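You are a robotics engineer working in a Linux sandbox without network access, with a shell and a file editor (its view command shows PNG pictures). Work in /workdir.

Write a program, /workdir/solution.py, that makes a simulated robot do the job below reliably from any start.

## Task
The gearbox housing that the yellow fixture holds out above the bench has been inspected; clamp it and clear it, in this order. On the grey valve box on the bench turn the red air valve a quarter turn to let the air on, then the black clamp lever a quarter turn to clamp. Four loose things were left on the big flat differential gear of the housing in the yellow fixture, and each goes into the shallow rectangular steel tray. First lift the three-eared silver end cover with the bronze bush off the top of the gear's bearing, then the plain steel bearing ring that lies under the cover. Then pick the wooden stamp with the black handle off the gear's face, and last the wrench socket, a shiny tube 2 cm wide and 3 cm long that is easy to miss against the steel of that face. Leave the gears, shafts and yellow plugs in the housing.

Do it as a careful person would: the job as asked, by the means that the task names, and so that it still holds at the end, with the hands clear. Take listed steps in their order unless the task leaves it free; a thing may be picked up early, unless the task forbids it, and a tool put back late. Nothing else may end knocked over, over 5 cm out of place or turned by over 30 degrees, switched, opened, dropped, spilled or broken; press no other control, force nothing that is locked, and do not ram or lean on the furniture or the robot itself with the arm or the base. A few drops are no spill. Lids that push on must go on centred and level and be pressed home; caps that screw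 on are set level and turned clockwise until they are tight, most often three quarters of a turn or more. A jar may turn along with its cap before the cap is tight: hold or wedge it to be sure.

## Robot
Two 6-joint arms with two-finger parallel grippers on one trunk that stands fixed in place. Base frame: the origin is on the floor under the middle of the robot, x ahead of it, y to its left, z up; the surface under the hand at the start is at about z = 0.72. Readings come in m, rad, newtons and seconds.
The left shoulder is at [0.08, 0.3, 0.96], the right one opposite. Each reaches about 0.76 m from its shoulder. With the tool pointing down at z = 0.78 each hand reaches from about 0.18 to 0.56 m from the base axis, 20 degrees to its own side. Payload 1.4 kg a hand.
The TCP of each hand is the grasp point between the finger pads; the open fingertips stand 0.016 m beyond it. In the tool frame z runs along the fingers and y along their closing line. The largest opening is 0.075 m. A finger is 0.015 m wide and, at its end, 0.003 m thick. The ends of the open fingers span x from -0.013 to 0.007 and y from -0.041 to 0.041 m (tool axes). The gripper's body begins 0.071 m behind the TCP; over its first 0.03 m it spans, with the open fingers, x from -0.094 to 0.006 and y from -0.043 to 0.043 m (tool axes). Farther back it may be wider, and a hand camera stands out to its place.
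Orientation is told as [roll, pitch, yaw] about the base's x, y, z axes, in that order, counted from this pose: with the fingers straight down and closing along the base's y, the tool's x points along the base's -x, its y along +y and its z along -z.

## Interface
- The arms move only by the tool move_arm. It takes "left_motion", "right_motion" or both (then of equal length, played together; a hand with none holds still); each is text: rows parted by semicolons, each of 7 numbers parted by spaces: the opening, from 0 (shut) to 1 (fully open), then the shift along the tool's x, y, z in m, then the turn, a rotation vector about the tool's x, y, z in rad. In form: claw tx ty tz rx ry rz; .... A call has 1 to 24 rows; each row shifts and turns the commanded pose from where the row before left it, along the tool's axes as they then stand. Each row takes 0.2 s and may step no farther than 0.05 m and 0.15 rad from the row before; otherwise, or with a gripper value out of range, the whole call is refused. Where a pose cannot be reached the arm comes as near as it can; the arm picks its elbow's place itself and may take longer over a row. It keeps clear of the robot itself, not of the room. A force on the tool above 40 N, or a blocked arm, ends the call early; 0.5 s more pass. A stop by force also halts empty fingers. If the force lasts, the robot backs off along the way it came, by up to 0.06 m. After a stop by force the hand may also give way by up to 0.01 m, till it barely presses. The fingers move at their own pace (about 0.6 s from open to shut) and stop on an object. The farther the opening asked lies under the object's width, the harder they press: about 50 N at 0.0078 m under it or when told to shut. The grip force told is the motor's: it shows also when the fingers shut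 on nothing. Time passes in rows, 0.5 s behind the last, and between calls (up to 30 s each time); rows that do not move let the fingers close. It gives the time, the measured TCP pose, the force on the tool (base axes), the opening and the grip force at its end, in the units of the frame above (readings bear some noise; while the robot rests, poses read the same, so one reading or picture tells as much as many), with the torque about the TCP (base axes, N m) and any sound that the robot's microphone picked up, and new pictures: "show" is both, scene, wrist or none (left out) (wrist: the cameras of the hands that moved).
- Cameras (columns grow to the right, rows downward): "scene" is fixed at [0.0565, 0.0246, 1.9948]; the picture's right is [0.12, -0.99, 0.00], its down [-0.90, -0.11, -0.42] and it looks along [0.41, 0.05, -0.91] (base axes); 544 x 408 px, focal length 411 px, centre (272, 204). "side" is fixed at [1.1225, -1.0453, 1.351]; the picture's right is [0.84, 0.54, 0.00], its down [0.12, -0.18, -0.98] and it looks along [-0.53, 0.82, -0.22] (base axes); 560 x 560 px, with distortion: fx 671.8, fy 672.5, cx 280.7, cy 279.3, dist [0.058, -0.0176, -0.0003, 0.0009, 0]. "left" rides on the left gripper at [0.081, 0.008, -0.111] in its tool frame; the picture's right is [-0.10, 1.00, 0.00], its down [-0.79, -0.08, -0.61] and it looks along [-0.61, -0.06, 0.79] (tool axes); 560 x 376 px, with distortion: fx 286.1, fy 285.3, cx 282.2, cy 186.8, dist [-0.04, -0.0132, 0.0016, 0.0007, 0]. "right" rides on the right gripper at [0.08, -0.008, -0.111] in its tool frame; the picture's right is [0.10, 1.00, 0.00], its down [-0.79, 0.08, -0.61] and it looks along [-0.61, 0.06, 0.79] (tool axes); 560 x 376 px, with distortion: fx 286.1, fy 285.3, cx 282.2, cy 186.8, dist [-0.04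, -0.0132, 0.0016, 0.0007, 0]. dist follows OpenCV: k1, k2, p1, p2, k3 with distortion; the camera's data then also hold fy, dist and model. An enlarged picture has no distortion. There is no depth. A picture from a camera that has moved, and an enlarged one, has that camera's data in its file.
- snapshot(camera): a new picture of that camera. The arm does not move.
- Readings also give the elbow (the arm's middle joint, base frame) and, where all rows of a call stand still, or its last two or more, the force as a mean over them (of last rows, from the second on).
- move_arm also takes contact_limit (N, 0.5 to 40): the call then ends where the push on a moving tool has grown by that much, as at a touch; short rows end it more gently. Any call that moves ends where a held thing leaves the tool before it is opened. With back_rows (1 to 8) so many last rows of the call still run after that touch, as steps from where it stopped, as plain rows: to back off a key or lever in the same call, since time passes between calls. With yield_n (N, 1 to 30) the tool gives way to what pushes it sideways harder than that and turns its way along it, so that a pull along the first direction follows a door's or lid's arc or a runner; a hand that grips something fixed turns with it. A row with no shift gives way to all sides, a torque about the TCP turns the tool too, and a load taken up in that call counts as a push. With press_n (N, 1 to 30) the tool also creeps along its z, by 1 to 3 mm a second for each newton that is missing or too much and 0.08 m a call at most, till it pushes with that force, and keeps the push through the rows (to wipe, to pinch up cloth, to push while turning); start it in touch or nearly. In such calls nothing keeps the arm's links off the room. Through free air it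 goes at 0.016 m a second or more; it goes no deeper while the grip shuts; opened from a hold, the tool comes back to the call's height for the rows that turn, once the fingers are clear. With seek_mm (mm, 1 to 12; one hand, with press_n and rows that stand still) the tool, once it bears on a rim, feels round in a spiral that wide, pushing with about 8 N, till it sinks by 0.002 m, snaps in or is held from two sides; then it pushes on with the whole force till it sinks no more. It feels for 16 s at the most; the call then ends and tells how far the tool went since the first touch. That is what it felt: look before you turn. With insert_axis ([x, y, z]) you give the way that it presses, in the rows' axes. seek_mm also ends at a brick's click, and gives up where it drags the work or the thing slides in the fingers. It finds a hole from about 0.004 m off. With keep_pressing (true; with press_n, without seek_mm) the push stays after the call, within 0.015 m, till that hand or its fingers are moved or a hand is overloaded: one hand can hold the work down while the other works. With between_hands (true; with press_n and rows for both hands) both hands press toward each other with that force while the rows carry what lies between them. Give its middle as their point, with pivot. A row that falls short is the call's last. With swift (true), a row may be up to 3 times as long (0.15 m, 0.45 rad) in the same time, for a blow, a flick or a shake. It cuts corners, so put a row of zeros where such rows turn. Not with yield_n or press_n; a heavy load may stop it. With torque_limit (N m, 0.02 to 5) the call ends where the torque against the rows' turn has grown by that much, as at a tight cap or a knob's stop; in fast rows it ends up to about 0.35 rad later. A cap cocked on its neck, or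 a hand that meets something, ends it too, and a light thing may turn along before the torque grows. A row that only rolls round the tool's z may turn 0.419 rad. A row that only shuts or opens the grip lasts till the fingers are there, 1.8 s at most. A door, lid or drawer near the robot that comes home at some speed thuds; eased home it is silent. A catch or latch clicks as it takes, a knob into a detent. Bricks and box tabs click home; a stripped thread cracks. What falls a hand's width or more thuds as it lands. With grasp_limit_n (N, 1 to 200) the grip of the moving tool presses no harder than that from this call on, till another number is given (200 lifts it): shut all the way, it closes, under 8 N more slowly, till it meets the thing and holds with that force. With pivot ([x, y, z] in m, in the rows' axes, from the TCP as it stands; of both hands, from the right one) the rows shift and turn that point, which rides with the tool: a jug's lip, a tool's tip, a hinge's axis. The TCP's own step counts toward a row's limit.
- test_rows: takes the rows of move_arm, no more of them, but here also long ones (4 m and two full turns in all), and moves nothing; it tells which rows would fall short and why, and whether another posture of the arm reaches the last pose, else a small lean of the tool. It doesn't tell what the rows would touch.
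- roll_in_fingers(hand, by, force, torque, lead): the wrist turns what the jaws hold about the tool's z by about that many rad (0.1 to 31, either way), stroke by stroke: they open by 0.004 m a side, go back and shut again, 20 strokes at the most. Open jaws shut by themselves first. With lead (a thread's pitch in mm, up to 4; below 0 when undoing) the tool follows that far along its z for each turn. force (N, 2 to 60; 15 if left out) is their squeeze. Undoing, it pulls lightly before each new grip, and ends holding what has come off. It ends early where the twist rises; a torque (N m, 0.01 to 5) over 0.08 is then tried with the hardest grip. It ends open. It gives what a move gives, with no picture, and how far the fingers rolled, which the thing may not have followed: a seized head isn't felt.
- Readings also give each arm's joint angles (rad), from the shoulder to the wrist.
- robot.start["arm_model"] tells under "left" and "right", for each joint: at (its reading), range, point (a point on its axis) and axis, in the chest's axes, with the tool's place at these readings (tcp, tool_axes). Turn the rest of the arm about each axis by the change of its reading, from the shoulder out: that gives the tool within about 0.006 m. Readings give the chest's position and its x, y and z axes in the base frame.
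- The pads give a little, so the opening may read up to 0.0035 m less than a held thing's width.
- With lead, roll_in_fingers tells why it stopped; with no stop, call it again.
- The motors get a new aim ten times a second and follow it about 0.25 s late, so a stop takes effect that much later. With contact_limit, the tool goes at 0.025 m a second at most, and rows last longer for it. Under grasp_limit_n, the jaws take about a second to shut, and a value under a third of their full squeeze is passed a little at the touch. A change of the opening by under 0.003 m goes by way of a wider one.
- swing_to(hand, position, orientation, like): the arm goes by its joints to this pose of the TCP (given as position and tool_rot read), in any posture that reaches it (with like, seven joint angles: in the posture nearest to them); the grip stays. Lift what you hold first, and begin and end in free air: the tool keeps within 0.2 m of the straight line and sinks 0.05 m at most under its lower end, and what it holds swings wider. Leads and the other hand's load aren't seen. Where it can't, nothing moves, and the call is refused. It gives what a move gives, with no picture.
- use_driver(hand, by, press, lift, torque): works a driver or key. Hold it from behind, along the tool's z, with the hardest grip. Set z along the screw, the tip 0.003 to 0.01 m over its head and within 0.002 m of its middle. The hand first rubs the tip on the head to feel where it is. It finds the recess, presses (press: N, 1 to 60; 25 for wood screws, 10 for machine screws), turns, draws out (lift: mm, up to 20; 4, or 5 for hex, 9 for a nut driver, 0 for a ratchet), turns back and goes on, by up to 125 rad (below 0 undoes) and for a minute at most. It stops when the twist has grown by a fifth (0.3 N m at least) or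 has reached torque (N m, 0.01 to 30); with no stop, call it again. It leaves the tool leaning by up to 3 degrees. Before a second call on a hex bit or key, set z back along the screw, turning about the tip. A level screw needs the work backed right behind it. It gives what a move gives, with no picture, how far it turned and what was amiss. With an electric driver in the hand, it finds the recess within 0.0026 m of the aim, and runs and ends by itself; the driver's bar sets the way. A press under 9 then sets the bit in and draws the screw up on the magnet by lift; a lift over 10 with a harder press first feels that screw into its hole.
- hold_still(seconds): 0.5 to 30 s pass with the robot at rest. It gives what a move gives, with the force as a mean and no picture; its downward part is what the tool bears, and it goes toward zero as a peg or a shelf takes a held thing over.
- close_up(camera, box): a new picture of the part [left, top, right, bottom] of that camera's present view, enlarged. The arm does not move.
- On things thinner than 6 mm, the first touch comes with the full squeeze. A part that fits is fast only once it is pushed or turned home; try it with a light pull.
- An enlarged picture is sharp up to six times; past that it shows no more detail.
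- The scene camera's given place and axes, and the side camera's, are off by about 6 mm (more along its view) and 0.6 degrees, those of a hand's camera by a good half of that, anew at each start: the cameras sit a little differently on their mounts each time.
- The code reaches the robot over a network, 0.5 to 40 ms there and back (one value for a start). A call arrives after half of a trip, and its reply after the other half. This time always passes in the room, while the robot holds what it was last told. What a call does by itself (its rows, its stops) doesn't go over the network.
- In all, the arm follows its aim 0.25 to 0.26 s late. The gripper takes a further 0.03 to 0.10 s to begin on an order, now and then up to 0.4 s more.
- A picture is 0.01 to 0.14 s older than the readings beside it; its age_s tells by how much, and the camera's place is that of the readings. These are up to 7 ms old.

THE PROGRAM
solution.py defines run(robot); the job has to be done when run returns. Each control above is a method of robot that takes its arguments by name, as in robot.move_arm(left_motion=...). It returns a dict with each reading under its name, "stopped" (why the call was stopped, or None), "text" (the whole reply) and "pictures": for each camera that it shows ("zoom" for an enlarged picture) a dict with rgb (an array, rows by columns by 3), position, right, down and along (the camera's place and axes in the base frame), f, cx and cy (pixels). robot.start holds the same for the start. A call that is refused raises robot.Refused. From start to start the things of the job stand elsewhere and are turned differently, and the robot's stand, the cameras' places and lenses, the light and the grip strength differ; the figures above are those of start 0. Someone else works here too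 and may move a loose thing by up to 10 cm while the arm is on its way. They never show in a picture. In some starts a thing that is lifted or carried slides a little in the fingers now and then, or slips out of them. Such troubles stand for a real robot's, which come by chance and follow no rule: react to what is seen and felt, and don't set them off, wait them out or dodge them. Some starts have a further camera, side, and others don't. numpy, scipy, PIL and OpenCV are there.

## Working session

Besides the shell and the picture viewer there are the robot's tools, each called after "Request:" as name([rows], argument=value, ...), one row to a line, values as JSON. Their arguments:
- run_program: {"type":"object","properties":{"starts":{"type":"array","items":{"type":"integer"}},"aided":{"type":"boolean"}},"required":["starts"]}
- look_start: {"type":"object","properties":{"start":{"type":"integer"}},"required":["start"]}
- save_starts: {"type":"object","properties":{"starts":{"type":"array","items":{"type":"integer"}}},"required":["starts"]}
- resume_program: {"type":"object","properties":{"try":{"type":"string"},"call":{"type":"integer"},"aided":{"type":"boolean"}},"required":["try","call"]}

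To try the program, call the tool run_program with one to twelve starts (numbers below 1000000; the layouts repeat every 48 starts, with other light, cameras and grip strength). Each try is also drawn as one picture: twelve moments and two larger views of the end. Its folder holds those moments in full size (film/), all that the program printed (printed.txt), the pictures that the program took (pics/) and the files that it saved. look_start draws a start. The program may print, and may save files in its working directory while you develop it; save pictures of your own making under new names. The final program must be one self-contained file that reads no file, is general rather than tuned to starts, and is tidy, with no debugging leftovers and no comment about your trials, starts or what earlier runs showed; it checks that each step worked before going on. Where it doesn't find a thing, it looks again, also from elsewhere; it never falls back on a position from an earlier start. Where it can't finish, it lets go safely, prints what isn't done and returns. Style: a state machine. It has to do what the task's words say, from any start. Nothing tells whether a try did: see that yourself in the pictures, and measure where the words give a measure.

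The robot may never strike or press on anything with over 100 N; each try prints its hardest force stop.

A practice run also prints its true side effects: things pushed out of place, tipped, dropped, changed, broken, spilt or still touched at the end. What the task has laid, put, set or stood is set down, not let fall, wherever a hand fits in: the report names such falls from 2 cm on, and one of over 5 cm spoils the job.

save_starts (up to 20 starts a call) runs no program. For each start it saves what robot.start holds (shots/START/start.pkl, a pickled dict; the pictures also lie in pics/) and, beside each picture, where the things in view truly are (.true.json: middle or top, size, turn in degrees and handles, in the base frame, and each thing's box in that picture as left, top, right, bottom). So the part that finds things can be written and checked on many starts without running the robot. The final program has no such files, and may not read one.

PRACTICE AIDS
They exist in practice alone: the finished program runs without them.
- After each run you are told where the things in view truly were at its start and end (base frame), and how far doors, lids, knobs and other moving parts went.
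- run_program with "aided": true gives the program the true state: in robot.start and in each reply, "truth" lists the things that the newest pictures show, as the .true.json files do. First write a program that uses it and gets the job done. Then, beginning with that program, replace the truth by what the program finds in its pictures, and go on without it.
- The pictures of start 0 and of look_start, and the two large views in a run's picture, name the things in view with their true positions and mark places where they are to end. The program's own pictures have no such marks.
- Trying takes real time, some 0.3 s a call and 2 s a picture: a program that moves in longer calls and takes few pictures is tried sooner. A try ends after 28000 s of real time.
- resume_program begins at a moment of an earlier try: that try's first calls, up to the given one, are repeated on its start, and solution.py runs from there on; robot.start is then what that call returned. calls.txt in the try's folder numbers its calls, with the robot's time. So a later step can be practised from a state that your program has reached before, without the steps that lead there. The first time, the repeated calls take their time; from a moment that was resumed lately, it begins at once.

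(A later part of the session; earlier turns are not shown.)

```bash
cd /workdir; cat src/30_vision.py
```

```text
# ---------------------------------------------------------------- pictures and model fitting

class View:
    """A picture without distortion, and the pinhole camera that took it."""

    def __init__(self, picture):
        self.eye = np.array(picture['position'], float)
        self.axes = squared(np.stack([picture[k] for k in ('right', 'down', 'along')], 1))
        self.f = float(picture['f'])
        self.centre = np.array([picture['cx'], picture['cy']]) - 0.5
        self.rgb = np.ascontiguousarray(picture['rgb'])
        self.size = np.array(self.rgb.shape[1::-1])
        if picture.get('dist') is not None:
            ideal = np.array([[self.f, 0, self.centre[0]], [0, self.f, self.centre[1]], [0, 0, 1]])
            real = ideal.copy()
            real[1, 1] = picture.get('fy', self.f)
            maps = cv2.initUndistortRectifyMap(real, np.array(picture['dist'], float), None, ideal,
                                               tuple(self.size), cv2.CV_32FC1)
            self.rgb = cv2.remap(self.rgb, *maps, cv2.INTER_CUBIC, borderMode=cv2.BORDER_REPLICATE)
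        self.tone = np.log(self.rgb.astype(np.float32) + 15)
        self.tone -= np.median(self.tone - self.tone.mean(2, keepdims=True), axis=(0, 1)) + np.median(self.tone)
        self.maps = {}

    def placed(self, pose):
        view = copy.copy(self)
        view.eye, view.axes = pose
        return view

    def pixels(self, points):
        local = (points - self.eye) @ self.axes
        return self.centre + self.f * local[..., :2] / np.maximum(local[..., 2:], 1e-3)

    def on_plane(self, pixels, z):
        rays = np.concatenate([(pixels - self.centre) / self.f, np.ones_like(pixels[..., :1])], -1) @ self.axes.T
        return self.eye + rays * (z - self.eye[2]) / rays[..., 2:]

    def shows(self, points, border=2):
        pixels = self.pixels(points)
        return ((pixels > border) & (pixels < self.size - 1 - border)).all(-1)

    def edge_map(self, blur):
        """Edge strength, evened out over the picture, as a vector at twice the edge's angle."""
        if blur not in self.maps:
            tone = cv2.GaussianBlur(self.tone, (0, 0), 1.0)
            du, dv = cv2.Sobel(tone, -1, 1, 0) / 8, cv2.Sobel(tone, -1, 0, 1) / 8
            power = (du * du + dv * dv).mean(2)
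            scale = cv2.GaussianBlur(power, (0, 0), 2.5) + 0.5 * power + 0.012 ** 2
            field = np.dstack([(dv * dv - du * du).mean(2) / scale, (-2 * du * dv).mean(2) / scale])
            self.maps[blur] = cv2.GaussianBlur(field, (0, 0), blur) if blur else field
        return self.maps[blur]

    def tint_map(self, tint):
        """From 0 to 1: how much each pixel has that colour."""
        if tint not in self.maps:
            red, green, blue = cv2.split(cv2.GaussianBlur(self.tone, (0, 0), 0.7))
            self.maps[tint] = {
                'tan': np.exp(-((red - green - 0.19) / 0.12) ** 2 - ((green - blue - 0.42) / 0.24) ** 2),
                'red': np.clip((red - green - np.abs(green - blue) - 0.15) / 0.3, 0, 1),
                'black': np.clip((-np.maximum(red, blue) - 0.15) / 0.5, 0, 1)}[tint]
        return self.maps[tint]


class Sketch:
    """What a view would show of some things, to be scored for many trial moves of them at once."""

    def __init__(self, view, things, others=(), border=4, most=600):
        pairs, tints, spots = map(np.concatenate, zip(*(thing.sketch(view, 2.5) for thing in things)))
        free = view.shows(pairs[:, 0], border)
        for thing in (*things, *others):
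            free[free] = ~thing.hides(pairs[free, 0], view.eye)
        _, apart = np.unique(view.pixels(pairs[free, 0]) // 3 @ [1, 10000], return_index=True)
        kept = np.nonzero(free)[0][np.sort(apart)][::len(apart) // most + 1]
        self.view, self.pairs = view, pairs[kept]
        self.spots = {tint: spots[kept][tints[kept] == tint] for tint in sorted(set(tints[kept]) - {None})}

    def scores(self, turns, shifts, blur=0):
        """Edge and tint scores when the things' points p go to turn @ p + shift."""
        view = self.view
        matrices = np.float32(view.axes.T @ turns)
        offsets = np.float32((shifts - view.eye) @ view.axes)[..., None]

        def project(points):
            local = matrices @ np.float32(points.T) + offsets
            scale = np.float32(view.f) / np.maximum(local[:, 2], 1e-3)
            return local[:, 0] * scale + np.float32(view.centre[0]), local[:, 1] * scale + np.float32(view.centre[1])

        if not len(self.pairs):
            return np.zeros((2, len(turns)))
        (u, v), (du, dv) = project(self.pairs[:, 0]), project(self.pairs[:, 1])
        du, dv = du - u, dv - v
        field = cv2.remap(view.edge_map(blur), u, v, cv2.INTER_LINEAR)
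        edges = (field[..., 0] * (du * du - dv * dv) + field[..., 1] * 2 * du * dv) / (du * du + dv * dv + 1e-9)
        tints = [cv2.remap(view.tint_map(tint), *project(spots), cv2.INTER_LINEAR).mean(1)
                 for tint, spots in self.spots.items()]
        return np.array([edges.mean(1), np.mean(tints, axis=0) if tints else np.zeros(len(turns))])

    def information(self, pivot):
        """How firmly the edges pin down a shift and a turn about the pivot: an inverse covariance."""
        points = self.pairs[:, 0]
        pixels = self.view.pixels(points)
        across = (self.view.pixels(self.pairs[:, 1]) - pixels)[:, ::-1] * [1, -1]
        across /= np.linalg.norm(across, axis=1, keepdims=True) + 1e-9
        moves = [*np.eye(3), *(np.cross(axis, points - pivot) for axis in np.eye(3))]
        slopes = np.array([((self.view.pixels(points + 1e-5 * move) - pixels) * across).sum(1) for move in moves]) * 1e5
        return 5 * slopes @ slopes.T / len(points)


class Fit:
    """The rigid move of sketched things that their views bear out best, found by differential evolution.

    The move is a shift (m) and a turn (rad) about the pivot; the columns of `spread` span the likely moves."""

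    def __init__(self, sketches, pivot, spread, samples=2000, pull=0.02, allowed=None):
        self.sketches, self.pivot, self.spread = sketches, np.array(pivot, float), np.array(spread, float)
        self.pull, self.allowed, self.free = pull, allowed, self.spread.any(axis=0)
        random = np.random.default_rng(0)
        pool = random.uniform(-1, 1, (samples, 6))
        if allowed:
            pool = pool[allowed(self.pivot + pool @ self.spread[:3].T)]
        merits = np.concatenate([self.merits(part, 2.5) for part in np.array_split(pool, samples // 500 + 1)])
        size = 120 if samples > 1000 else 50
        pool = pool[np.argsort(-merits)[:size]]
        for blur, rounds, leaders in ((2.5, 12, size // 2), (1.2, 12, size // 4), (0, 22, size // 10)):
            merits = self.merits(pool, blur)
            for _ in range(rounds):
                leader = pool[random.choice(np.argsort(-merits)[:leaders], size)]
                stride = random.uniform(0.2, 0.9, (size, 1))
                near = np.argsort(np.linalg.norm((leader[:, None] - pool) * self.free, axis=2), axis=1)
                a, b = pool[near[np.arange(size), random.integers(0, size // 4, (2, size))]]
                trials = leader + stride * (a - b) + random.normal(0, 0.004 * (blur + 0.3), (size, 6))
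                trials = np.clip(trials, -1.5, 1.5)
                gains = self.merits(trials, blur)
                better = gains > merits
                pool[better], merits[better] = trials[better], gains[better]
        best = pool[merits.argmax()][None]
        self.move = self.spread @ best[0]
        (self.turn,), (self.shift,) = self.moves(best)
        self.edges, self.tint = np.mean([s.scores(*self.moves(best))[:, 0] for s in sketches], axis=0)

    def moves(self, trials):
        turns = Rotation.from_rotvec(trials @ self.spread[3:].T).as_matrix()
        return turns, self.pivot - turns @ self.pivot + trials @ self.spread[:3].T

    def merits(self, trials, blur):
        edges, tints = np.mean([s.scores(*self.moves(trials), blur) for s in self.sketches], axis=0)
        merits = edges + (0.05 + 0.1 * blur) * tints - self.pull * trials ** 2 @ self.free
        if self.allowed:
            merits -= ~self.allowed(self.pivot + trials @ self.spread[:3].T)
        return merits

    def carried(self, thing):
        return Thing(thing.shape, self.turn @ thing.at + self.shift, thing.yaw + bearing(self.turn[:, 0]))

    def undone(self, pose):
        """A camera's or hand's pose, moved the other way, so that the things may stay where they are."""
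        return Pose(self.shift, self.turn).inward(pose)


def seek(views, things, reach, swing=0.0, others=(), samples=2000, allowed=None):
    """The things, slid together by up to reach (m) and turned by up to swing (deg) to fit the views, and the fit."""
    for narrow in (False, True):
        spread = np.r_[np.broadcast_to(reach, 2), 0, 0, 0, math.radians(swing)]
        if narrow:
            spread = np.minimum(spread, [0.004, 0.004, 0, 0, 0, 0.08])
        sketches = [Sketch(view, things, others, *((4, 600) if narrow else (-999, 150))) for view in views]
        fit = Fit(sketches, things[0].at, np.diag(spread), 500 if narrow else samples, 0.005, allowed)
        things = [fit.carried(thing) for thing in things]
    return things, fit


def blobs(view, tint, z):
    """Where the patches of a tint lie, if they are at height z; the largest first."""
    _, _, stats, middles = cv2.connectedComponentsWithStats(np.uint8(view.tint_map(tint) > 0.5))
    areas = stats[1:, cv2.CC_STAT_AREA]
    return [view.on_plane(middles[1 + k], z) for k in np.argsort(-areas)[:8] if areas[k] >= 8]


def odd_spot(view, gear, others):
    """Where a small upright thing breaks the circles of the gear's turned face, and how clearly."""
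    radii = np.arange(0.057, 0.0895, 0.001)
    face = (gear.at + np.array([level(angle) for angle in np.arange(0, 360, 0.75)])[:, None] * radii[:, None]
            + UP * np.interp(radii, [0.062, 0.065], [0.0095, 0.0005])[:, None])
    tone = cv2.remap(cv2.GaussianBlur(view.tone, (0, 0), 0.8), np.float32(view.pixels(face)), None, cv2.INTER_LINEAR)
    steps = np.abs(2 * tone - np.roll(tone, 2, 0) - np.roll(tone, -2, 0)).mean(2)
    steps = np.clip(steps / np.maximum(np.median(steps, axis=0), np.median(steps) + 1e-4) - 2, 0, 4)
    face = face.reshape(-1, 3)
    hidden = np.any([thing.hides(face, view.eye) for thing in (gear, *others)], axis=0)
    steps[cv2.dilate(np.uint8(hidden).reshape(steps.shape), np.ones((9, 7))) > 0] = 0
    slopes, grid = (view.eye - face) / (view.eye - face)[:, 2:], np.arange(-0.1005, 0.101, 0.001)
    votes = [np.histogram2d(*(face - gear.at + slopes * (z - face[:, 2:])).T[:2], grid, weights=steps.ravel())[0]
             for z in gear.at[2] + np.linspace(0.004, 0.024, 5)]
    votes = cv2.GaussianBlur(np.mean(votes, axis=0), (0, 0), 5)
    return gear.at + np.r_[grid[list(np.unravel_index(votes.argmax(), votes.shape))] + 0.0005, 0], votes.max()
```

```bash
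cd /workdir; cat src/40_arm.py
```

```text
# ---------------------------------------------------------------- the arms

class Trouble(Exception):
    """A step did not work out."""


class Chain:
    """The joints of one arm, to tell beforehand which poses it reaches."""

    def __init__(self, start, side):
        model = start['arm_model'][side]
        chest, origin = np.array(start['chest axes'], float).T, np.array(start['chest position'], float)
        self.free = [k for k, (low, high) in enumerate(model['range']) if high > low]
        self.at = np.array(model['at'])[self.free]
        self.low, self.high = np.array(model['range'])[self.free].T + [[0.04], [-0.04]]
        self.high[3] = min(self.high[3], 1.25)  # bent farther, the gripper can meet the wrist
        self.points = np.array(model['point'])[self.free] @ chest.T + origin
        self.axes = np.array(model['axis'])[self.free] @ chest.T
        self.tool = Pose(chest @ model['tcp'] + origin, squared(chest @ np.array(model['tool_axes']).T))
        self.shoulder = self.points[1]

    def forward(self, angles):
        """The tool's pose and its Jacobian."""
        turn, shift, points, axes = np.eye(3), np.zeros(3), [], []
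        for point, axis, change in zip(self.points, self.axes, angles - self.at):
            points.append(turn @ point + shift)
            axes.append(turn @ axis)
            joint = rot(axis * change)
            turn, shift = turn @ joint, turn @ (point - joint @ point) + shift
        tool = Pose(turn @ self.tool.at + shift, turn @ self.tool.axes)
        return tool, np.vstack([np.cross(axes, tool.at - np.array(points)).T, np.transpose(axes)])

    def solve(self, pose, bend, slack=0.0):
        """The nearest joint readings with the elbow's at `bend` or more, and whether they give the pose."""
        angles, low, scale = self.at, np.r_[self.low[:2], bend, self.low[3:]], np.repeat([1, 0.2], 3)
        for _ in range(25):
            tool, jacobian = self.forward(angles + slack)
            miss = np.r_[pose.at - tool.at, cv2.Rodrigues(pose.axes @ tool.axes.T)[0].ravel()] * scale
            if np.linalg.norm(miss) < 5e-4:
                return angles, True
            jacobian *= scale[:, None]
            step = jacobian.T @ np.linalg.solve(jacobian @ jacobian.T + 1e-5 * np.eye(6), miss)
            angles = np.clip(angles + step / max(1, np.abs(step).max() / 0.4), low, self.high)
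        return angles, False


class Belief:
    """A Kalman filter for how a hand truly stands at one site.

    It holds how far each joint is off its reading, and how far the site is off where the scene camera puts it."""
    SPREAD = np.r_[np.radians([0.8, 0.8, 1.0, 4.0, 1.5, 1.2]), 0.007, 0.007, 0.005]
    DRIFT = np.r_[np.radians([0.07, 0.07, 0.1, 0.3, 0.25, 0.25]), 0.0005, 0.0005, 0.0005]

    def __init__(self):
        self.error, self.doubt, self.angles = np.zeros(9), np.diag(self.SPREAD ** 2), None

    def drift(self, angles):
        if self.angles is not None:
            self.doubt += np.diag(self.DRIFT ** 2) * (1 + 6 * np.linalg.norm(angles - self.angles))
        self.angles = angles

    def learn(self, jacobian, move, information):
        expected = jacobian @ self.doubt @ jacobian.T
        gain = self.doubt @ jacobian.T @ np.linalg.inv(expected)
        self.error += gain @ move
        self.doubt -= gain @ (expected - np.linalg.inv(np.linalg.inv(expected) + information)) @ gain.T


class Hand:
    """One arm. Its poses are true ones: the readings plus an error that the hand's camera measures."""

    def __init__(self, robot, side):
        self.robot, self.side, self.reply = robot, side, robot.start
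        self.outward = 1 if side == 'left' else -1
        self.chain = Chain(robot.start, side)
        self.command = self.reading()
        self.claw, self.laden = 1.0, False
        self.site, self.beliefs = None, collections.defaultdict(Belief)
        self.camera = View(robot.start['pictures'][side])
        self.mount = self.find_mount(self.camera)

    def find_mount(self, view):
        """Where the camera sits on the hand, from its picture of the open fingers."""
        view = view.placed(self.reading().inward(Pose(view.eye, view.axes)))
        fit = Fit([Sketch(view, [Thing(OPEN_FINGERS, np.zeros(3))])], view.eye, 0.013 * np.eye(6), 3000)
        return fit.undone(Pose(view.eye, view.axes)) if fit.edges > 0.35 else Pose(view.eye, view.axes)

    def reading(self):
        turn = Rotation.from_euler('xyz', self.reply[self.side + '_tool_rot']).as_matrix()
        return Pose(np.array(self.reply[self.side + '_position'], float), turn @ TOOL_DOWN)

    def angles(self):
        return np.array(self.reply[self.side + '_joint angles'])[self.chain.free]

    def error_at(self, angles):
        """The tool's true pose at some joint readings, in the axes of the pose that is read there."""
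        error = self.beliefs[self.site].error
        true = self.chain.forward(angles + error[:6])[0]
        return self.chain.forward(angles)[0].inward(Pose(true.at + error[6:], true.axes))

    def pose(self):
        return self.reading().outward(self.error_at(self.angles()))

    def solve(self, pose):
        error = self.beliefs[self.site].error
        return self.chain.solve(Pose(pose.at - error[6:], pose.axes), 0.52, error[:6])

    def as_read(self, pose):
        return pose.outward(self.error_at(self.solve(pose)[0]).inward(Pose(np.zeros(3), np.eye(3))))

    def width(self):
        return self.reply[self.side + '_grip_width']

    def lag(self):
        return np.linalg.norm(self.command.at - self.reading().at)

    def reaches(self, *poses):
        return all(self.solve(pose)[1] for pose in poses)

    def within_reach(self, command):
        """A commanded pose, with the fingers as much flatter as keeps the elbow from straightening."""
        poses = [Pose(command.at, command.axes @ rot([0, -tilt, 0])) for tilt in np.arange(0, 0.35, 0.01)]
        return next((pose for pose in poses if self.chain.solve(pose, 0.48)[1]), command)

    def heading_to(self, point):
        return bearing(point - self.chain.shoulder)

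    def steepest(self, at, heading, dips):
        """The pose at a point with the first of the dips that the arm can take."""
        poses = [Pose(at, attitude(heading, dip)) for dip in dips]
        return next((pose for pose in poses if self.reaches(pose)), poses[-1])

    def send(self, rows, **options):
        """Play rows. Gives how many of them ran, since a row that is out of reach ends the call."""
        text = '; '.join(' '.join('%.5f' % value for value in (self.claw, *row)) for row in rows)
        self.reply = self.robot.move_arm(**{self.side + '_motion': text}, **options)
        stopped, short = self.reply['stopped'], re.search(r'out of reach.*?row (\d+)', self.reply['text'])
        for row in rows:
            self.command = self.command.outward(Pose(row[:3], rot(row[3:])))
        sagging = self.laden and self.lag() < 0.06
        if stopped or short:
            self.command = self.reading()
        if stopped and not (sagging and 'blocked' in stopped):
            raise Trouble('the %s arm %s' % (self.side, stopped))
        return int(short[1]) if short else len(rows)

    def steps(self, goals, pace):
        """Poses on straight lines from the commanded one through the goals, starting and ending gently."""
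        knots = [self.command, *goals]
        turns = [rotvec(a.axes.T @ b.axes) for a, b in zip(knots, goals)]
        run = np.cumsum([0] + [max(np.linalg.norm(b.at - a.at), np.linalg.norm(turn) / 3, 1e-6)
                               for a, b, turn in zip(knots, goals, turns)])
        count = math.ceil(run[-1] / pace) + 1
        strides = np.minimum(np.minimum(np.arange(count), np.arange(count)[::-1]) + 1, 2)
        places = np.interp(np.cumsum(strides) / strides.sum() * run[-1], run, np.arange(len(knots)))
        return [Pose(knots[k].at + (place - k) * (knots[k + 1].at - knots[k].at),
                     knots[k].axes @ rot((place - k) * turns[k]))
                for place, k in zip(places, np.minimum(places.astype(int), len(turns) - 1))]

    def follow(self, goals, pace, lead=0.03, **options):
        """Go through the goals, leading the command by what the soft joints now trail it, up to lead (m)."""
        reading = self.reading()
        lag = np.r_[self.command.at - reading.at, rotvec(self.command.axes @ reading.axes.T)]
        lag *= min(1.0, lead / (np.linalg.norm(lag[:3]) + 1e-9))
        poses = self.steps([self.within_reach(Pose(goal.at + lag[:3], rot(lag[3:]) @ goal.axes))
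                            for goal in map(self.as_read, goals)], pace)
        for _ in range(8):
            rows = [before.inward(pose) for before, pose in zip([self.command, *poses], poses[:24])]
            poses = poses[self.send([np.r_[row.at, rotvec(row.axes)] for row in rows], **options):]
            if not poses:
                return
            poses = self.steps(poses[1:] or poses, pace)
        raise Trouble('the way is beyond the reach of the %s arm' % self.side)

    def travel(self, *goals, **options):
        self.follow(goals, 0.035, **options)

    def creep(self, *goals, **options):
        self.follow(goals, 0.008, **options)

    def aim(self, point):
        """Bring the TCP in line with a point by the wrist alone, whose joints stick the least."""
        for _ in range(4):
            angles = self.chain.solve(self.command, 0.3)[0]
            tool, jacobian = self.chain.forward(angles)
            turn = np.linalg.lstsq(jacobian[:3, 3:5], point - self.pose().at, rcond=None)[0]
            size = np.linalg.norm(jacobian[:3, 3:5] @ turn)
            if size < 0.002:
                return
            angles = angles + np.r_[0, 0, 0, turn * min(1.0, 0.008 / size), 0]
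            row = tool.inward(self.chain.forward(angles)[0])
            self.send([np.r_[row.at, rotvec(row.axes)], np.zeros(6)])

    def open_to(self, width, **options):
        self.claw = min(width / FULL_OPENING, 1.0)
        self.send(np.zeros((3, 6)), **options)

    def look(self):
        self.reply = self.robot.hold_still(seconds=0.5)
        picture = self.robot.snapshot(camera=self.side)['pictures'][self.side]
        return View(picture).placed(self.pose().outward(self.mount))

    def register(self, things, others=()):
        """Look at known things, which others may hide, and learn the hand's error from them. Gives the view."""
        view, belief = self.look(), self.beliefs[self.site]
        first = belief.angles is None
        belief.drift(self.angles())
        jacobian = np.c_[self.chain.forward(self.angles())[1], np.eye(6, 3)]
        spread = 2.5 * np.linalg.cholesky(jacobian @ belief.doubt @ jacobian.T)
        start = pose = self.pose()
        for share, samples, border, most in ((1, 30000, -50, 200) if first else (1, 4000, -5, 200), (0.3, 1000, 4, 600)):
            sketch = Sketch(view.placed(pose.outward(self.mount)), things, others, border, most)
            fit = Fit([sketch], pose.at, share * spread, samples, 0.02 * share)
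            pose = fit.undone(pose)
        if fit.edges < (0.24 if first else 0.2):
            del self.beliefs[self.site]
            raise Trouble('the %s hand does not recognise what is before it' % self.side)
        belief.learn(jacobian, np.r_[pose.at - start.at, rotvec(pose.axes @ start.axes.T)], sketch.information(pose.at))
        return view.placed(self.pose().outward(self.mount))

    def outline(self, opening):
        """Balls (centres in the tool's axes, radii) that stand for the fingers, the body and the camera."""
        balls = [(x, side * (opening * 500 + y), z, 1.5)
                 for z, upper, thick in FINGER_SECTIONS for side in (1, -1)
                 for x, y in ((5, 1.5), (5, thick - 1.5), (upper / 2, thick - 1.5), (upper + 1.5, 1.5))]
        balls += [(x, y, z, 6) for x in (0, -45, -88) for y in (-50, -25, 0, 25, 50) for z in (-72, -100)]
        balls += [(-40, 0, z, 40) for z in (-140, -180, -220)]
        balls += [(x, 8 * self.outward, -115, radius) for x, radius in ((20, 9), (38, 9), (56, 9), (81, 13))]
        balls = np.array(balls) / 1000.0
        return balls[:, :3], balls[:, 3]

    def clearance(self, at, axes, opening, obstacles):
        """The least gap between the hand and the obstacles, for one tool position or many."""
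        centres, radii = self.outline(opening)
        points = np.asarray(at)[..., None, :] + centres @ axes.T
        return np.min([(thing.distance(points) - radii).min(-1) for thing in obstacles], axis=0)
```

```bash
cd /workdir; cat src/50_job.py
```

```text
# ---------------------------------------------------------------- the job

class Lever(NamedTuple):
    name: str
    sense: int   # 1 if it is turned anticlockwise, -1 if clockwise
    stop: float  # where it points when turned, in degrees from the valve box's x axis


LEVERS = [Lever('red air valve', 1, 0), Lever('black clamp lever', -1, -90)]
SLOPE = 0.4  # of the way down to a part on the gear


class Part:
    """A loose thing to be cleared, and how to hold it: all lengths in metres."""

    def __init__(self, name, shape, tips, opening, widths, radius, corner):
        self.name, self.shape = name, shape
        self.tips = tips        # height of the fingertips above its foot
        self.opening = opening  # of the jaws as they come in
        self.widths = widths    # least and most between the jaws when they hold it
        self.radius = radius    # of the room it needs in the tray
        self.corner = corner    # of the tray that it goes to
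        self.thing = None       # where it stands now
        self.done = False


class Grip(NamedTuple):
    part: Part
    pose: Pose
    beyond: float  # how far the fingertips reach beyond the part's axis
    merit: float


def tips_at(point, heading, dip, beyond):
    """The pose with the fingertips at the height of a point, and so far beyond it."""
    axes = attitude(heading, dip)
    return Pose(point + level(heading) * beyond - axes @ FINGERTIP, axes)


def way_to(pose):
    """Places of the TCP as it comes down to a grip."""
    return np.array([pose.moved(back, back * SLOPE).at for back in (0, 0.012, 0.024, 0.04, 0.06)])


class Job:
    """A state machine: each state does one step, checks it, and returns the next state."""

    def __init__(self, robot):
        self.robot = robot
        self.hands = [Hand(robot, 'left'), Hand(robot, 'right')]
        self.scene = View(robot.start['pictures']['scene'])
        self.cover = Part('end cover', COVER, 0.019, 0.045, (0.025, 0.033), 0.047, (1, 1))
        self.ring = Part('bearing ring', RING, -0.003, 0.075, (0.063, 0.071), 0.035, (-1, -1))
        self.stamp = Part('stamp', STAMP, 0.041, 0.050, (0.010, 0.028), 0.028, (1, -1))
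        self.socket = Part('socket', SOCKET, 0.011, 0.042, (0.016, 0.025), 0.012, (-1, 1))
        self.parts = [self.cover, self.ring, self.stamp, self.socket]
        self.turned = []
        self.gear = self.box = self.tray = self.levers = None
        self.hand = self.turner = self.picker = self.grip = self.slide = self.corners = None

    # ---- looking

    def overview(self):
        self.scene = View(self.robot.snapshot(camera='scene')['pictures']['scene'])
        return self.scene

    def close_up(self, point, radius):
        half = radius * self.scene.f / np.linalg.norm(point - self.scene.eye) * self.scene.size / self.scene.size[1]
        corner = np.clip(self.scene.pixels(point) - half, 0, self.scene.size - 2 * half)
        box = [int(value) for value in (*corner, *(corner + 2 * half))]
        return View(self.robot.close_up(camera='scene', box=box)['pictures']['zoom'])

    def find_box(self):
        found = []
        for blob in blobs(self.scene, 'red', BENCH_Z + BOX_HEIGHT + 0.025):
            box = Thing(VALVE_BOX, blob - UP * 0.025)
            things = [box, Thing(lever('red'), box.at, -90), Thing(lever('black'), box.world(BLACK_PIVOT))]
            found.append(seek([self.scene], things, 0.035, 100, samples=5000))
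        things, fit = max(found, key=lambda pair: pair[1].edges, default=(None, None))
        if not found or fit.edges < 0.3:
            raise Trouble('the valve box is not in sight')
        (self.box, *self.levers), _ = seek([self.close_up(things[0].world([0.02, -0.09, 0]), 0.16)], things, 0.008, 8)

    def find_gear(self):
        at = np.array([0.6, 0.0, FACE_Z])
        things = [Thing(GEAR, at), Thing(RING, at + UP * SEAT), Thing(COVER, at + UP * (SEAT + 0.016))]
        (gear, ring, cover), fit = seek([self.scene], things, (0.3, 0.6), samples=40000)
        if fit.edges < 0.2:
            raise Trouble('the gear is not in sight')
        view = self.close_up(gear.at, 0.17)
        (gear, self.ring.thing, self.cover.thing), _ = seek([view], [gear, ring, cover], 0.006, samples=1000)
        (housing,), _ = seek([view], [Thing(HOUSING, gear.at, self.box.yaw)], 0.002, 10, [gear], 1000)
        self.gear = Thing(GEAR + HOUSING, gear.at, housing.yaw)

    def find_tray(self):
        """Near where it was seen last, or else anywhere on the bench."""
        searches = [(self.tray, 0.12, 20000)] if self.tray else []
        for guess, reach, samples in searches + [(Thing(TRAY, [0.42, 0, BENCH_Z]), (0.3, 0.6), 100000)]:
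            (tray,), fit = seek([self.scene], [guess], reach, 90, samples=samples)
            if fit.edges > 0.3:
                return self.move_tray(tray)
        raise Trouble('the tray is not in sight')

    def move_tray(self, tray):
        """What lies in the tray has gone along with it."""
        if self.tray:
            tray.yaw = self.tray.yaw + wrap(2 * (tray.yaw - self.tray.yaw)) / 2
            for part in self.parts:
                if part.done:
                    part.thing = Thing(part.shape, tray.world(self.tray.local(part.thing.at)),
                                       part.thing.yaw + tray.yaw - self.tray.yaw)
        self.tray = tray

    def on_gear(self, *but):
        return [self.gear] + [p.thing for p in self.parts if p.thing and not p.done and p not in but]

    def find_on_gear(self, part, view):
        """Whether a close-up shows the part on the gear: where it was last, or else anywhere on the face."""
        others = self.on_gear(part, self.socket)
        if part is self.socket:
            at, clearness = odd_spot(view, self.gear, others[1:])
            part.thing = Thing(SOCKET, at)
            return clearness > 1.2

        def on_face(points):
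            return np.abs(np.linalg.norm(points - self.gear.at, axis=1) - 0.078) < 0.016

        guess = part.thing
        for _ in range(2):
            if guess:
                (thing,), fit = seek([view], [guess], 0.008, 15 * (part is self.stamp), others)
                if fit.edges > 0.36:
                    part.thing = thing
                    return True
            if part is self.stamp:
                (guess,), _ = seek([view], [Thing(STAMP, self.gear.at)], 0.094, 90, samples=200000, allowed=on_face)
        return False

    # ---- ways

    def part(self):
        return next((part for part in self.parts if not part.done), None)

    def before_gear(self, z):
        """A pose in the free column of air between the robot and the housing."""
        heading = self.picker.heading_to(self.gear.at)
        at = self.gear.at - level(heading) * np.interp(z, [1.15, 1.27], [0.26, 0.23])
        dip = np.interp(z, [0.93, 1.27], [60, 30])
        return self.picker.steepest(np.r_[at[:2], z], heading, dip + np.array([0, -4, 6, -8, 12, -12, -16]))

    def above_tray(self):
        """A pose clear of the trunk from which the hand's camera takes in as much of the tray as it can."""
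        hand, rim, poses = self.picker, self.tray.world(TRAY[0].loops[1]), []
        for back, swing, dip in itertools.product((0.1, 0.06, 0.02, -0.04, -0.08), range(-60, 61, 20), range(46, 89, 6)):
            heading = hand.heading_to(self.tray.at) + swing
            pose = Pose(self.tray.at - level(heading) * back + UP * 0.16, attitude(heading, dip))
            share = hand.camera.placed(pose.outward(hand.mount)).shows(rim, 15).mean()
            poses.append((share - 0.003 * abs(swing) - 0.004 * abs(dip - 70), pose))
        for _, pose in sorted(poses, key=lambda pair: -pair[0]):
            if hand.clearance(*pose, FULL_OPENING, [TRUNK]) > 0.025 and hand.reaches(pose):
                return pose
        raise Trouble('the tray is out of reach')

    def hovering(self, pose, back):
        """Drawn back from a grip, at a height where the fingers pass over everything on the gear."""
        return pose.moved(back, FACE_Z + 0.1 - pose.point(FINGERTIP)[2])

    def plan_grip(self, part, ignored=None, headings=None):
        """The reachable way to hold a part that leaves the most room round the fingers and the camera."""
        hand, point = self.picker, part.thing.at + UP * part.tips
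        straight, grips = hand.heading_to(point), []
        loose = [Thing(GEAR, self.gear.at)] + self.on_gear(part, ignored)[1:]
        housing = [Thing(BULGES, self.gear.at, self.gear.yaw)]
        for heading, beyond in itertools.product(headings or straight + np.arange(-54, 55, 3), (0.005, 0.008, 0.011)):
            for dip in range(0, 31, 2):
                pose = tips_at(point, heading, dip, beyond)
                angles, reached = hand.solve(pose)
                if not reached:
                    break
                room, gap = (hand.clearance(way_to(pose), pose.axes, part.opening, things).min()
                             for things in (loose, housing))
                if room > 0.0 and gap > -0.008:
                    merit = (min(room, 0.006) + min(2.5 * gap, gap, 0.006) + beyond + 2e-4 * min(dip, 20)
                             - 0.17 * min(angles[2] - 0.7, 0) ** 2 - 5e-5 * abs(heading - straight))
                    grips.append(Grip(part, pose, beyond, merit))
        return max(grips, key=lambda grip: grip.merit, default=Grip(part, None, 0.0, -1.0))

    def plan_place(self, part):
        """The reachable pose, towards the part's corner of the tray, that leaves room round the part and the hand."""
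        hand, tray = self.picker, self.tray
        straight = hand.heading_to(tray.at)
        if self.corners is None:
            self.corners = np.sign(level(straight) @ spin(tray.yaw))[:2]
        laid = [other for other in self.parts if other.done]
        bounds = [Thing(TRAY_WALLS, tray.at, tray.yaw)]
        bounds += [Thing([Solid((0, 9), 1000 * other.radius)], other.thing.at) for other in laid]
        obstacles = bounds + [other.thing for other in laid] + [self.box, *self.levers]
        spots = np.array([(x, y, TRAY_FLOOR) for x in np.arange(-0.06, 0.061, 0.006)
                          for y in np.arange(-0.08, 0.081, 0.008)])
        spots = spots[TRUNK.distance(tray.world(spots) + UP * 0.12) > 0.07]
        room = np.min([thing.distance(tray.world(spots) + UP * 0.008) for thing in bounds], axis=0) - part.radius
        merits = np.minimum(room, 0.01) + 0.06 * spots[:, :2] @ (self.corners * part.corner)
        best = np.argsort(-merits)[:30]
        plans = []
        for swing, dip in itertools.product(range(-90, 91, 15), range(28, 85, 4)):
            shift, axes = tips_at(UP * max(part.tips - 0.001, 0.002), straight + swing, dip, self.grip.beyond)
            places = tray.world(spots[best]) + shift
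            gaps = np.minimum(hand.clearance(places, axes, part.opening, obstacles),
                              hand.clearance(places, axes, part.opening, [TRUNK]) - 0.008)
            bench = places[0, 2] + (axes @ hand.mount.at)[2] - 0.018 - BENCH_Z
            plans += [(merit + min(gap, bench, 0.008) - 2e-4 * dip - 5e-5 * abs(swing), Pose(at, axes))
                      for merit, gap, at in zip(merits[best], gaps, places)]
        for _, pose in sorted(plans, key=lambda plan: -plan[0])[:800]:
            if hand.reaches(pose, pose.moved(up=0.06)):
                return pose
        raise Trouble('the tray is out of reach')

    def holding(self, part):
        return part.widths[0] < self.picker.width() < part.widths[1]

    # ---- states

    def survey(self):
        self.find_box()
        self.find_gear()
        self.find_tray()
        self.turner, self.picker = (min(self.hands, key=lambda hand: np.linalg.norm(hand.chain.shoulder - at))
                                    for at in (self.box.world(BLACK_PIVOT / 2), self.gear.at))
        return self.view_levers

    def above_levers(self):
        middle = self.box.world(BLACK_PIVOT / 2)
        heading = self.turner.heading_to(middle)
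        return self.turner.steepest(middle - level(heading) * 0.08 + UP * 0.115, heading, (62, 58, 54, 50, 46, 42))

    def view_levers(self):
        """See how far the lever that is next has been turned."""
        hand = self.hand = self.turner
        hand.site = 'levers'
        hand.claw = 0.0
        hand.travel(self.above_levers(), lead=0.0)
        view = hand.register([self.box])
        index = len(self.turned)
        home = Thing(self.levers[index].shape, self.levers[index].at, self.box.yaw + LEVERS[index].stop)
        (self.levers[index],), fit = seek([view], [home], 0.0, 95)
        if fit.tint < 0.3:
            raise Trouble('the %s is not in sight' % LEVERS[index].name)
        if abs(wrap(self.levers[index].yaw - home.yaw)) > 3:
            return self.turn_lever
        self.turned.append(LEVERS[index])
        return self.turn_lever if len(self.turned) < len(LEVERS) else self.leave_levers

    def turn_lever(self):
        """Push the next lever round to its stop with the shut fingers."""
        hand, handle, (_, sense, stop) = self.turner, self.levers[len(self.turned)], LEVERS[len(self.turned)]
        home = Thing(handle.shape, handle.at, self.box.yaw + stop)
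        heading = hand.heading_to(handle.at)
        axes = hand.steepest(handle.at + level(heading) * 0.05 + UP * 0.05, heading, (66, 62, 58, 54, 50, 46)).axes
        angles = handle.yaw + sense * np.arange(-60, sense * wrap(home.yaw - handle.yaw) + 10, 2)
        arc = np.array([handle.at + level(angle) * 0.046 + UP * 0.009 - axes[:, 2] * 0.013 for angle in angles])
        first = max(np.argmax(hand.clearance(arc, axes, 0.0, [handle]) < 0.010) - 1, 0)
        last = first + np.argmax(hand.clearance(arc[first:], axes, 0.0, [home]) < 0.0) + 3
        self.stroke([Pose(at, axes) for at in arc[first:last + 1]])
        return self.view_levers

    def stroke(self, way):
        """Push along a way until its end, a firm stop, or a lever that snaps free; then rise."""
        hand, places = self.turner, np.array([pose.at for pose in way])
        hand.travel(way[0].moved(up=0.065))
        hand.creep(way[0].moved(up=0.04))
        hand.creep(way[0])
        for _ in range(30):
            gaps = np.linalg.norm((places - hand.pose().at)[:, :2], axis=1)
            left = len(way) - 1 - gaps.argmin()
            if left == 0 or gaps.min() > 0.010 or hand.lag() > (0.028 if left < 12 else 0.088):
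                break
            hand.creep(way[min(gaps.argmin() + 6, len(way) - 1)], lead=0.09)
        hand.creep(hand.pose(), lead=0.0)
        hand.travel(hand.pose().moved(up=0.06), lead=0.0)

    def leave_levers(self):
        hand = self.turner
        heading = hand.outward * 50
        hand.site = None
        hand.claw = 1.0
        if hand is not self.picker:
            hand.travel(Pose(hand.chain.shoulder + level(heading) * 0.3 + UP * 0.02, attitude(heading, 80)))
        return self.view_gear

    def view_gear(self):
        """Rise before the housing and find the parts that are still on the gear."""
        hand = self.hand = self.picker
        part = self.part()
        low = [self.before_gear(z) for z in (0.95, 1.1) if hand.pose().at[2] < z + 0.03]
        hand.site = 'gear'
        hand.claw = part.opening / FULL_OPENING
        hand.travel(*low, self.before_gear(1.27))
        self.overview()
        above = self.close_up(self.gear.at, 0.13)
        for other in (self.ring, self.stamp, self.socket) if self.cover.done else (self.cover, self.stamp):
            if not other.done and not self.find_on_gear(other, above) and other is part:
                raise Trouble('the %s is not on the gear' % part.name)
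        self.register_gear()
        poses = [self.hovering(tips_at(part.thing.at, hand.heading_to(part.thing.at), dip, 0.0), 0.09)
                 for dip in (20, 16, 12, 8, 4)]
        hand.travel(next((pose for pose in poses if hand.reaches(pose.moved(back=-0.02))), poses[-1]))
        self.register_gear()
        return self.choose_grip

    def register_gear(self):
        return self.picker.register(self.on_gear(self.socket), self.on_gear(self.cover, self.ring, self.stamp)[1:])

    def choose_grip(self):
        """Decide how to hold the next part, or how to slide the stamp along the gear first if it is in the way."""
        part, stamp = self.part(), self.stamp
        self.grip, self.slide = self.plan_grip(part), None
        if part in (self.cover, self.ring) and self.grip.merit < 0.014:
            free = self.plan_grip(part, stamp)
            if free.merit > self.grip.merit + 0.003:
                for angle in sorted(range(-60, 61, 4), key=abs):
                    at = Pose(stamp.thing.at, np.eye(3)).swung(self.gear.at, angle).at
                    slid = Thing(STAMP, at, stamp.thing.yaw + angle)
                    if self.picker.clearance(way_to(free.pose), free.pose.axes, part.opening, [slid]).min() > 0.012:
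                        self.grip, self.slide = self.plan_grip(stamp), angle
                        break
        if self.grip.pose is None:
            raise Trouble('there is no room to take the %s' % self.grip.part.name)
        return self.approach

    def approach(self):
        """Come near in stages, with the camera above the housing's rim, and look at each."""
        hand, part = self.picker, self.grip.part
        hand.claw = part.opening / FULL_OPENING
        hand.travel(self.hovering(self.grip.pose, 0.08))
        for back in (0.055, 0.034):
            pose = self.grip.pose.moved(back, back * SLOPE)
            hand.follow([pose.moved(up=max(FACE_Z + 0.004 - pose.point(hand.mount.at)[2], 0))], back / 4)
            view = self.register_gear()
            if part is not self.socket and seek([view], [part.thing], 0.002, 0, self.on_gear(part), 500)[1].edges < 0.17:
                raise Trouble('the %s is not where it was' % part.name)
            grip = self.plan_grip(part, headings=[bearing(pose.axes[:, 2]) + swing for swing in (-2, 0, 2)])
            self.grip = self.grip if grip.pose is None else grip
        return self.close_in

    def close_in(self):
        """Slide the open fingers round the part, a little high, lower them, and shut them."""
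        hand, (part, goal, beyond, _) = self.picker, self.grip
        ahead, high = level(bearing(goal.axes[:, 2])), goal.tipped(1.3)
        hand.creep(high.moved(0.018, 0.005))
        hand.aim(high.moved(0.018, 0.005).at)
        for _ in range(3):
            if (high.at - hand.pose().at) @ ahead > 0.003:
                hand.creep(high)
        hand.aim(goal.at)
        miss = hand.pose().at - goal.at
        if beyond + miss @ ahead < 0.0015 or np.linalg.norm(np.cross(miss, ahead)) > 0.007:
            raise Trouble('the fingers do not get round the %s' % part.name)
        hand.open_to(0.0)
        if not self.holding(part):
            raise Trouble('the fingers did not get the %s' % part.name)
        return self.slide_aside if self.slide else self.lift

    def slide_aside(self):
        hand, stamp = self.picker, self.stamp
        way = [hand.pose().swung(self.gear.at, angle) for angle in np.linspace(0, self.slide, 5)[1:]]
        for pose in way:
            hand.creep(pose)
        hand.aim(way[-1].at)
        hand.open_to(stamp.opening)
        hand.creep(way[-1].moved(0.05, 0.03))
        at = Pose(stamp.thing.at, np.eye(3)).swung(self.gear.at, self.slide).at
        stamp.thing = Thing(STAMP, at, stamp.thing.yaw + self.slide)
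        return self.view_gear

    def lift(self):
        """The joints give way under the load, so it takes some goes until the part is free."""
        hand = self.picker
        hand.laden = True
        start = hand.pose()
        for _ in range(3):
            if hand.pose().at[2] < start.at[2] + 0.012:
                hand.creep(start.moved(0.007, 0.022), lead=0.045)
        hand.travel(start.moved(0.06, 0.05), start.moved(0.11, 0.07), self.before_gear(1.27))
        return self.carry

    def carry(self):
        hand, part = self.picker, self.part()
        hand.site = 'tray'
        hand.travel(self.before_gear(1.1), self.before_gear(0.95))
        self.overview()
        self.find_tray()
        hand.travel(self.above_tray())
        hand.register([self.tray, self.box, *self.levers])
        if not self.holding(part):
            raise Trouble('the %s has left the fingers' % part.name)
        return self.lay_down

    def lay_down(self):
        """Lower the part until its edge is down, then let it swing flat in a light grip."""
        hand, part = self.picker, self.part()
        place = self.plan_place(part)
        edge = part.radius * math.sin(math.radians(abs(dip_of(place.axes) - dip_of(self.grip.pose.axes))))
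        hand.travel(place.moved(up=0.08))
        hand.register([self.tray, self.box, *self.levers])
        hand.creep(place.moved(up=0.06))
        hand.creep(place.moved(up=edge + 0.028))
        hand.creep(place.moved(up=edge))
        hand.creep(place, lead=0.0, grasp_limit_n=6)
        hand.laden = False
        hand.open_to(part.opening, grasp_limit_n=200)
        hand.creep(place.moved(back=0.01, up=0.035), lead=0.0)
        hand.travel(place.moved(back=0.03, up=0.09), self.above_tray())
        middle = place.moved(back=self.grip.beyond).point(FINGERTIP)
        turned = bearing(place.axes[:, 2]) - bearing(self.grip.pose.axes[:, 2])
        guess = Thing(part.shape, np.r_[middle[:2], BENCH_Z + TRAY_FLOOR], part.thing.yaw + turned)
        view = hand.register([self.tray, self.box, *self.levers])
        (part.thing,), fit = seek([view], [guess], 0.03, 30 * (part is self.stamp))
        part.done = True
        return self.view_gear if self.part() else self.withdraw

    def withdraw(self):
        self.picker.site = None
        self.picker.claw = 1.0
        self.picker.travel(self.before_gear(0.95))

    def recover(self):
        """Back out of whatever the hand was at, and take the job up from what is left of it."""
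        hand = self.hand
        if self.picker is None:
            return self.survey
        if hand.site == 'gear' and np.linalg.norm((hand.pose().at - self.gear.at)[:2]) < 0.15:
            if not self.holding(self.part()):
                hand.open_to(self.grip.part.opening)
            hand.creep(hand.pose().moved(0.02, 0.012), hand.pose().moved(0.08, 0.045), lead=0.0)
        elif hand.pose().at[2] < 0.85:
            hand.creep(hand.pose().moved(up=0.07), lead=0.0)
        if len(self.turned) < len(LEVERS):
            return self.view_levers
        hand.laden = self.part() and self.holding(self.part())
        return self.carry if hand.laden else self.view_gear

    def run(self):
        state, visits = self.survey, collections.Counter()
        while state:
            step = state.__name__, len(self.turned), self.part()
            visits[step] += 1
            if visits[step] > 6:
                break
            try:
                state = state()
            except (Trouble, self.robot.Refused) as trouble:
                print('Setback: %s.' % trouble)
                state = self.recover
        for left in [*LEVERS[len(self.turned):], *(part for part in self.parts if not part.done)]:
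            print('Not done: the %s.' % left.name)


def run(robot):
    Job(robot).run()
```

```bash
cd /workdir; cat dev/debug.py; cat mk.sh; grep -n "" runs/034_start4/log.txt | awk -F'[: ]' '{print}' | sed -n '1,400p' | grep -n -E "^[0-9]+: *(2[12][0-9]|23[0-9])\." | cut -c1-260 | head -60
```

```text
# ================================================================ development logging
import time as _time, traceback as _tb
np.set_printoptions(suppress=True, linewidth=220, precision=1)
_S = {'n': 0, 'truth': {}, 't0': _time.time(), 'job': None, 'sim': 0}
_NAMES = {id(COVER): 'bearing end cover', id(RING): 'bearing outer ring', id(STAMP): 'inspection stamp', id(SOCKET): 'socket', id(TRAY): 'steel drip tray'}

def _log(*a):
    with open('log.txt', 'a') as f: print('[%5.1f]' % _S['sim'], *a, file=f)
    if a[0] in ('  SOUND',) or a[0].startswith('END'): print('[%5.1f]' % _S['sim'], *[str(x)[:150] for x in a])

def _save(view, things, tag, others=()):
    _S['n'] += 1
    s = 2 if view.size[0] == 560 else 1.5
    im = cv2.resize(view.rgb, None, fx=s, fy=s, interpolation=cv2.INTER_CUBIC)
    for u, v in np.rint((view.pixels(Sketch(view, things, others, 0, 3000).pairs[:, 0]) + .5) * s - .5).astype(int):
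        im[v, max(u - 1, 0):u + 1] = (255, 0, 0)
    if view.size[0] == 560: im = im[::-1, ::-1].copy()
    cv2.putText(im, '%d %s' % (_S['n'], tag), (6, im.shape[0] - 8), 0, 0.7, (255, 255, 0), 2)
    cv2.imwrite('d%03d.jpg' % _S['n'], im[..., ::-1])
    return _S['n']

_fit = Fit.__init__
def _f(self, *a, **k):
    _fit(self, *a, **k); _S['fit'] = self
Fit.__init__ = _f

_seek = seek
def seek(views, things, *a, **k):
    out, fit = _seek(views, things, *a, **k)
    name = _NAMES.get(id(things[0].shape), 'other%d' % len(things[0].shape))
    n = [_save(v, out, name) for v in views if v.size[0] == 560 or v.f > 600]
    _log('  seek', name, n, 'at', out[0].at[:2] * 1000, 'yaw %.0f' % out[0].yaw, 'moved', (out[0].at - things[0].at)[:2] * 1000, 'e %.2f t %.2f' % (fit.edges, fit.tint))
    return out, fit

import pickle as _pk
_look = Hand.look
def _l(self):
    v = _look(self); _S['look'] = v; return v
Hand.look = _l
_odd = odd_spot
def odd_spot(*a):
    out = _odd(*a); _log('  odd_spot', out[0] * 1000, '%.2f' % out[1]); return out
_reg = Hand.register
def _err(h):
    p, r = h.pose(), h.reading()
    return (p.at - r.at) * 1000, np.degrees(rotvec(r.axes.T @ p.axes))
def _r(self, things, *a, **k):
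    prior = copy.deepcopy(self.beliefs[self.site]); view = None
    try:
        view = _reg(self, things, *a, **k)
    finally:
        f = _S['fit']; v = f.sketches[0].view; v = v.placed(f.undone(Pose(v.eye, v.axes)))
        n = _save(v, things, 'reg %s %.2f' % (self.site, f.edges))
        now = _err(self); post = self.beliefs[self.site]; self.beliefs[self.site] = prior; old = _err(self); self.beliefs[self.site] = post
        _log('  register', self.site, n, 'e %.2f' % f.edges, 'off', now[0], now[1], 'change', now[0] - old[0], now[1] - old[1], 'q', np.degrees(post.error[:6]), post.error[6:] * 1000)
        names = {id(globals()[k]): k for k in ('COVER', 'RING', 'STAMP', 'SOCKET', 'TRAY', 'VALVE_BOX')}
        _pk.dump(dict(n=n, site=self.site, side=self.side, jpg=cv2.imencode('.png', v.rgb)[1], f=v.f, centre=v.centre, eye=v.eye, axes=v.axes, mount=tuple(self.mount), laden=bool(self.laden),
                      reply={k: x for k, x in self.reply.items() if k.startswith(self.side)}, e=f.edges, truth=_S.get('raw'),
                      things=[(names.get(id(t.shape), 'gear' if len(t.shape) > 9 else t.shape[0].tint), t.at, t.yaw) for t in things]), open('look%03d.pkl' % n, 'wb'))
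    return view
Hand.register = _r

_follow = Hand.follow
def _s(self, goals, pace, *a, **k):
    _follow(self, goals, pace, *a, **k)
    _log('  move', goals[-1].at * 1000, 'dip %.0f' % dip_of(goals[-1].axes), 'miss', (goals[-1].at - self.pose().at) * 1000, 'lag', (self.command.at - self.reading().at) * 1000, 'w %.1f' % (self.width() * 1000), 'elbow', self.reply[self.side + '_joint angles'][3])
Hand.follow = _s

_aim = Hand.aim
def _a(self, point):
    t, b = _S['sim'], point - self.pose().at; _aim(self, point)
    _log('  aim', point * 1000, 'from', b * 1000, 'to', (point - self.pose().at) * 1000, 'dip %.1f' % dip_of(self.pose().axes), 'F', self.force())
Hand.aim = _a
Hand.force = lambda self: np.array(self.reply[self.side + '_contact_force'])

_send = Hand.send
def _se(self, rows, **k):
    try: return _send(self, rows, **k)
    finally:
        _S['sim'] = self.reply['time_s']; _S.setdefault('trace', []).append(0)
        if 'heard:' in self.reply['text']: _log('  heard', re.search('heard:.*', self.reply['text'])[0])
        if self.reply['stopped']: _log('  STOP', self.reply['stopped'])
        if 'out of reach' in self.reply['text']: _log('  STOP', re.search('out of reach.*', self.reply['text'])[0][40:])
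        _r = self.reading()
        with open('moves.txt', 'a') as f: print('[%5.1f]' % _S['sim'], self.side, len(rows), 'cmd', self.command.at * 1000, 'read-cmd', (_r.at - self.command.at) * 1000, np.degrees(rotvec(_r.axes @ self.command.axes.T)), 'F', self.force(), 'w %.1f' % (self.width() * 1000), np.round(self.reply[self.side + '_joint angles'], 2).tolist(), repr([l for l in self.reply['text'].split('\n') if not l.startswith(('left_', 'right_', 'chest', 'time_s', 'left joints', 'right joints'))]), file=f)
        if not np.any(rows): _log('  jaws', self.claw, self.width(), 'F', self.force())
Hand.send = _se

class _Robot:
    def __init__(self, r): self._r = r
    def __getattr__(self, k):
        f = getattr(self._r, k)
        if k not in ('snapshot', 'close_up'): return f
        def g(**kw):
            out = f(**kw)
            _S['raw'] = out.get('truth')
            for t in out.get('truth') or []:
                if t['name'] in list(_NAMES.values()) + ['red air valve', 'black clamp lever']:
                    c = np.array(t['centre']); old = _S['truth'].get(t['name'])
                    if old is None or np.linalg.norm(c - old) > 0.0015:
                        _log('    TRUTH', t['name'], c * 1000, t.get('yaw'), t.get('foot_top_z')); _S['truth'][t['name']] = c
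            return out
        return g

def _wrap(name):
    f = getattr(Job, name)
    def g(self, *a, **k):
        if not name.startswith('plan'): _log('STATE', name, getattr(self.part(), 'name', ''), 'real %.0f' % (_time.time() - _S['t0']))
        try: out = f(self, *a, **k)
        except Trouble as e:
            _log('TROUBLE', e); raise
        if name == 'plan_place':
            obs = [Thing(TRAY_WALLS, self.tray.at, self.tray.yaw), self.box, TRUNK] + [p.thing for p in self.parts if p.done]
            _log('  ' + name, out.at * 1000, 'heading %.0f dip %.0f' % (bearing(out.axes[:, 2]), dip_of(out.axes)), 'gap %.1f' % (1000 * self.picker.clearance(out.at, out.axes, a[0].opening, obs)), 'local', self.tray.local(out.at) * 1000)
        if name == 'plan_grip' and out.pose is None: _log('  plan_grip none')
        elif name == 'plan_grip':
            p = out.pose; cl = lambda th: 1000 * self.picker.clearance(p.at, p.axes, a[0].opening, th)
            _log('  plan_grip', a[0].name, len(a), p.at * 1000, 'heading %.0f dip %.0f beyond %.0f merit %.1f' % (bearing(p.axes[:, 2]), dip_of(p.axes), out.beyond * 1000, out.merit * 1000), 'room %.1f gap %.1f' % (cl([Thing(GEAR, self.gear.at)] + self.on_gear(*a)[1:]), cl([Thing(BULGES, self.gear.at, self.gear.yaw)])), 'q', np.round(self.picker.solve(p)[0], 2).tolist())
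        return out
    g.__name__ = name
    setattr(Job, name, g)
_STATES = 'survey view_levers turn_lever leave_levers view_gear choose_grip approach close_in slide_aside lift carry lay_down check_laid withdraw recover search fetch give_up inspect let_go view_bench pick_up'.split()
for _n, _m in list(vars(Job).items()):
    if _n.startswith('plan') or _n in _STATES: _wrap(_n)

_run = run
def run(robot):
    try: _run(_Robot(robot))
    except Trouble: pass
    except Exception: print(_tb.format_exc()[-500:]); _log(_tb.format_exc())
    _log('END real %.0f' % (_time.time() - _S['t0']))
#!/bin/sh
cd /workdir
if [ "$1" = final ]; then cat src/*.py > solution.py; else cat src/*.py dev/debug.py > solution.py; fi
python -m py_compile solution.py && wc -l solution.py
```

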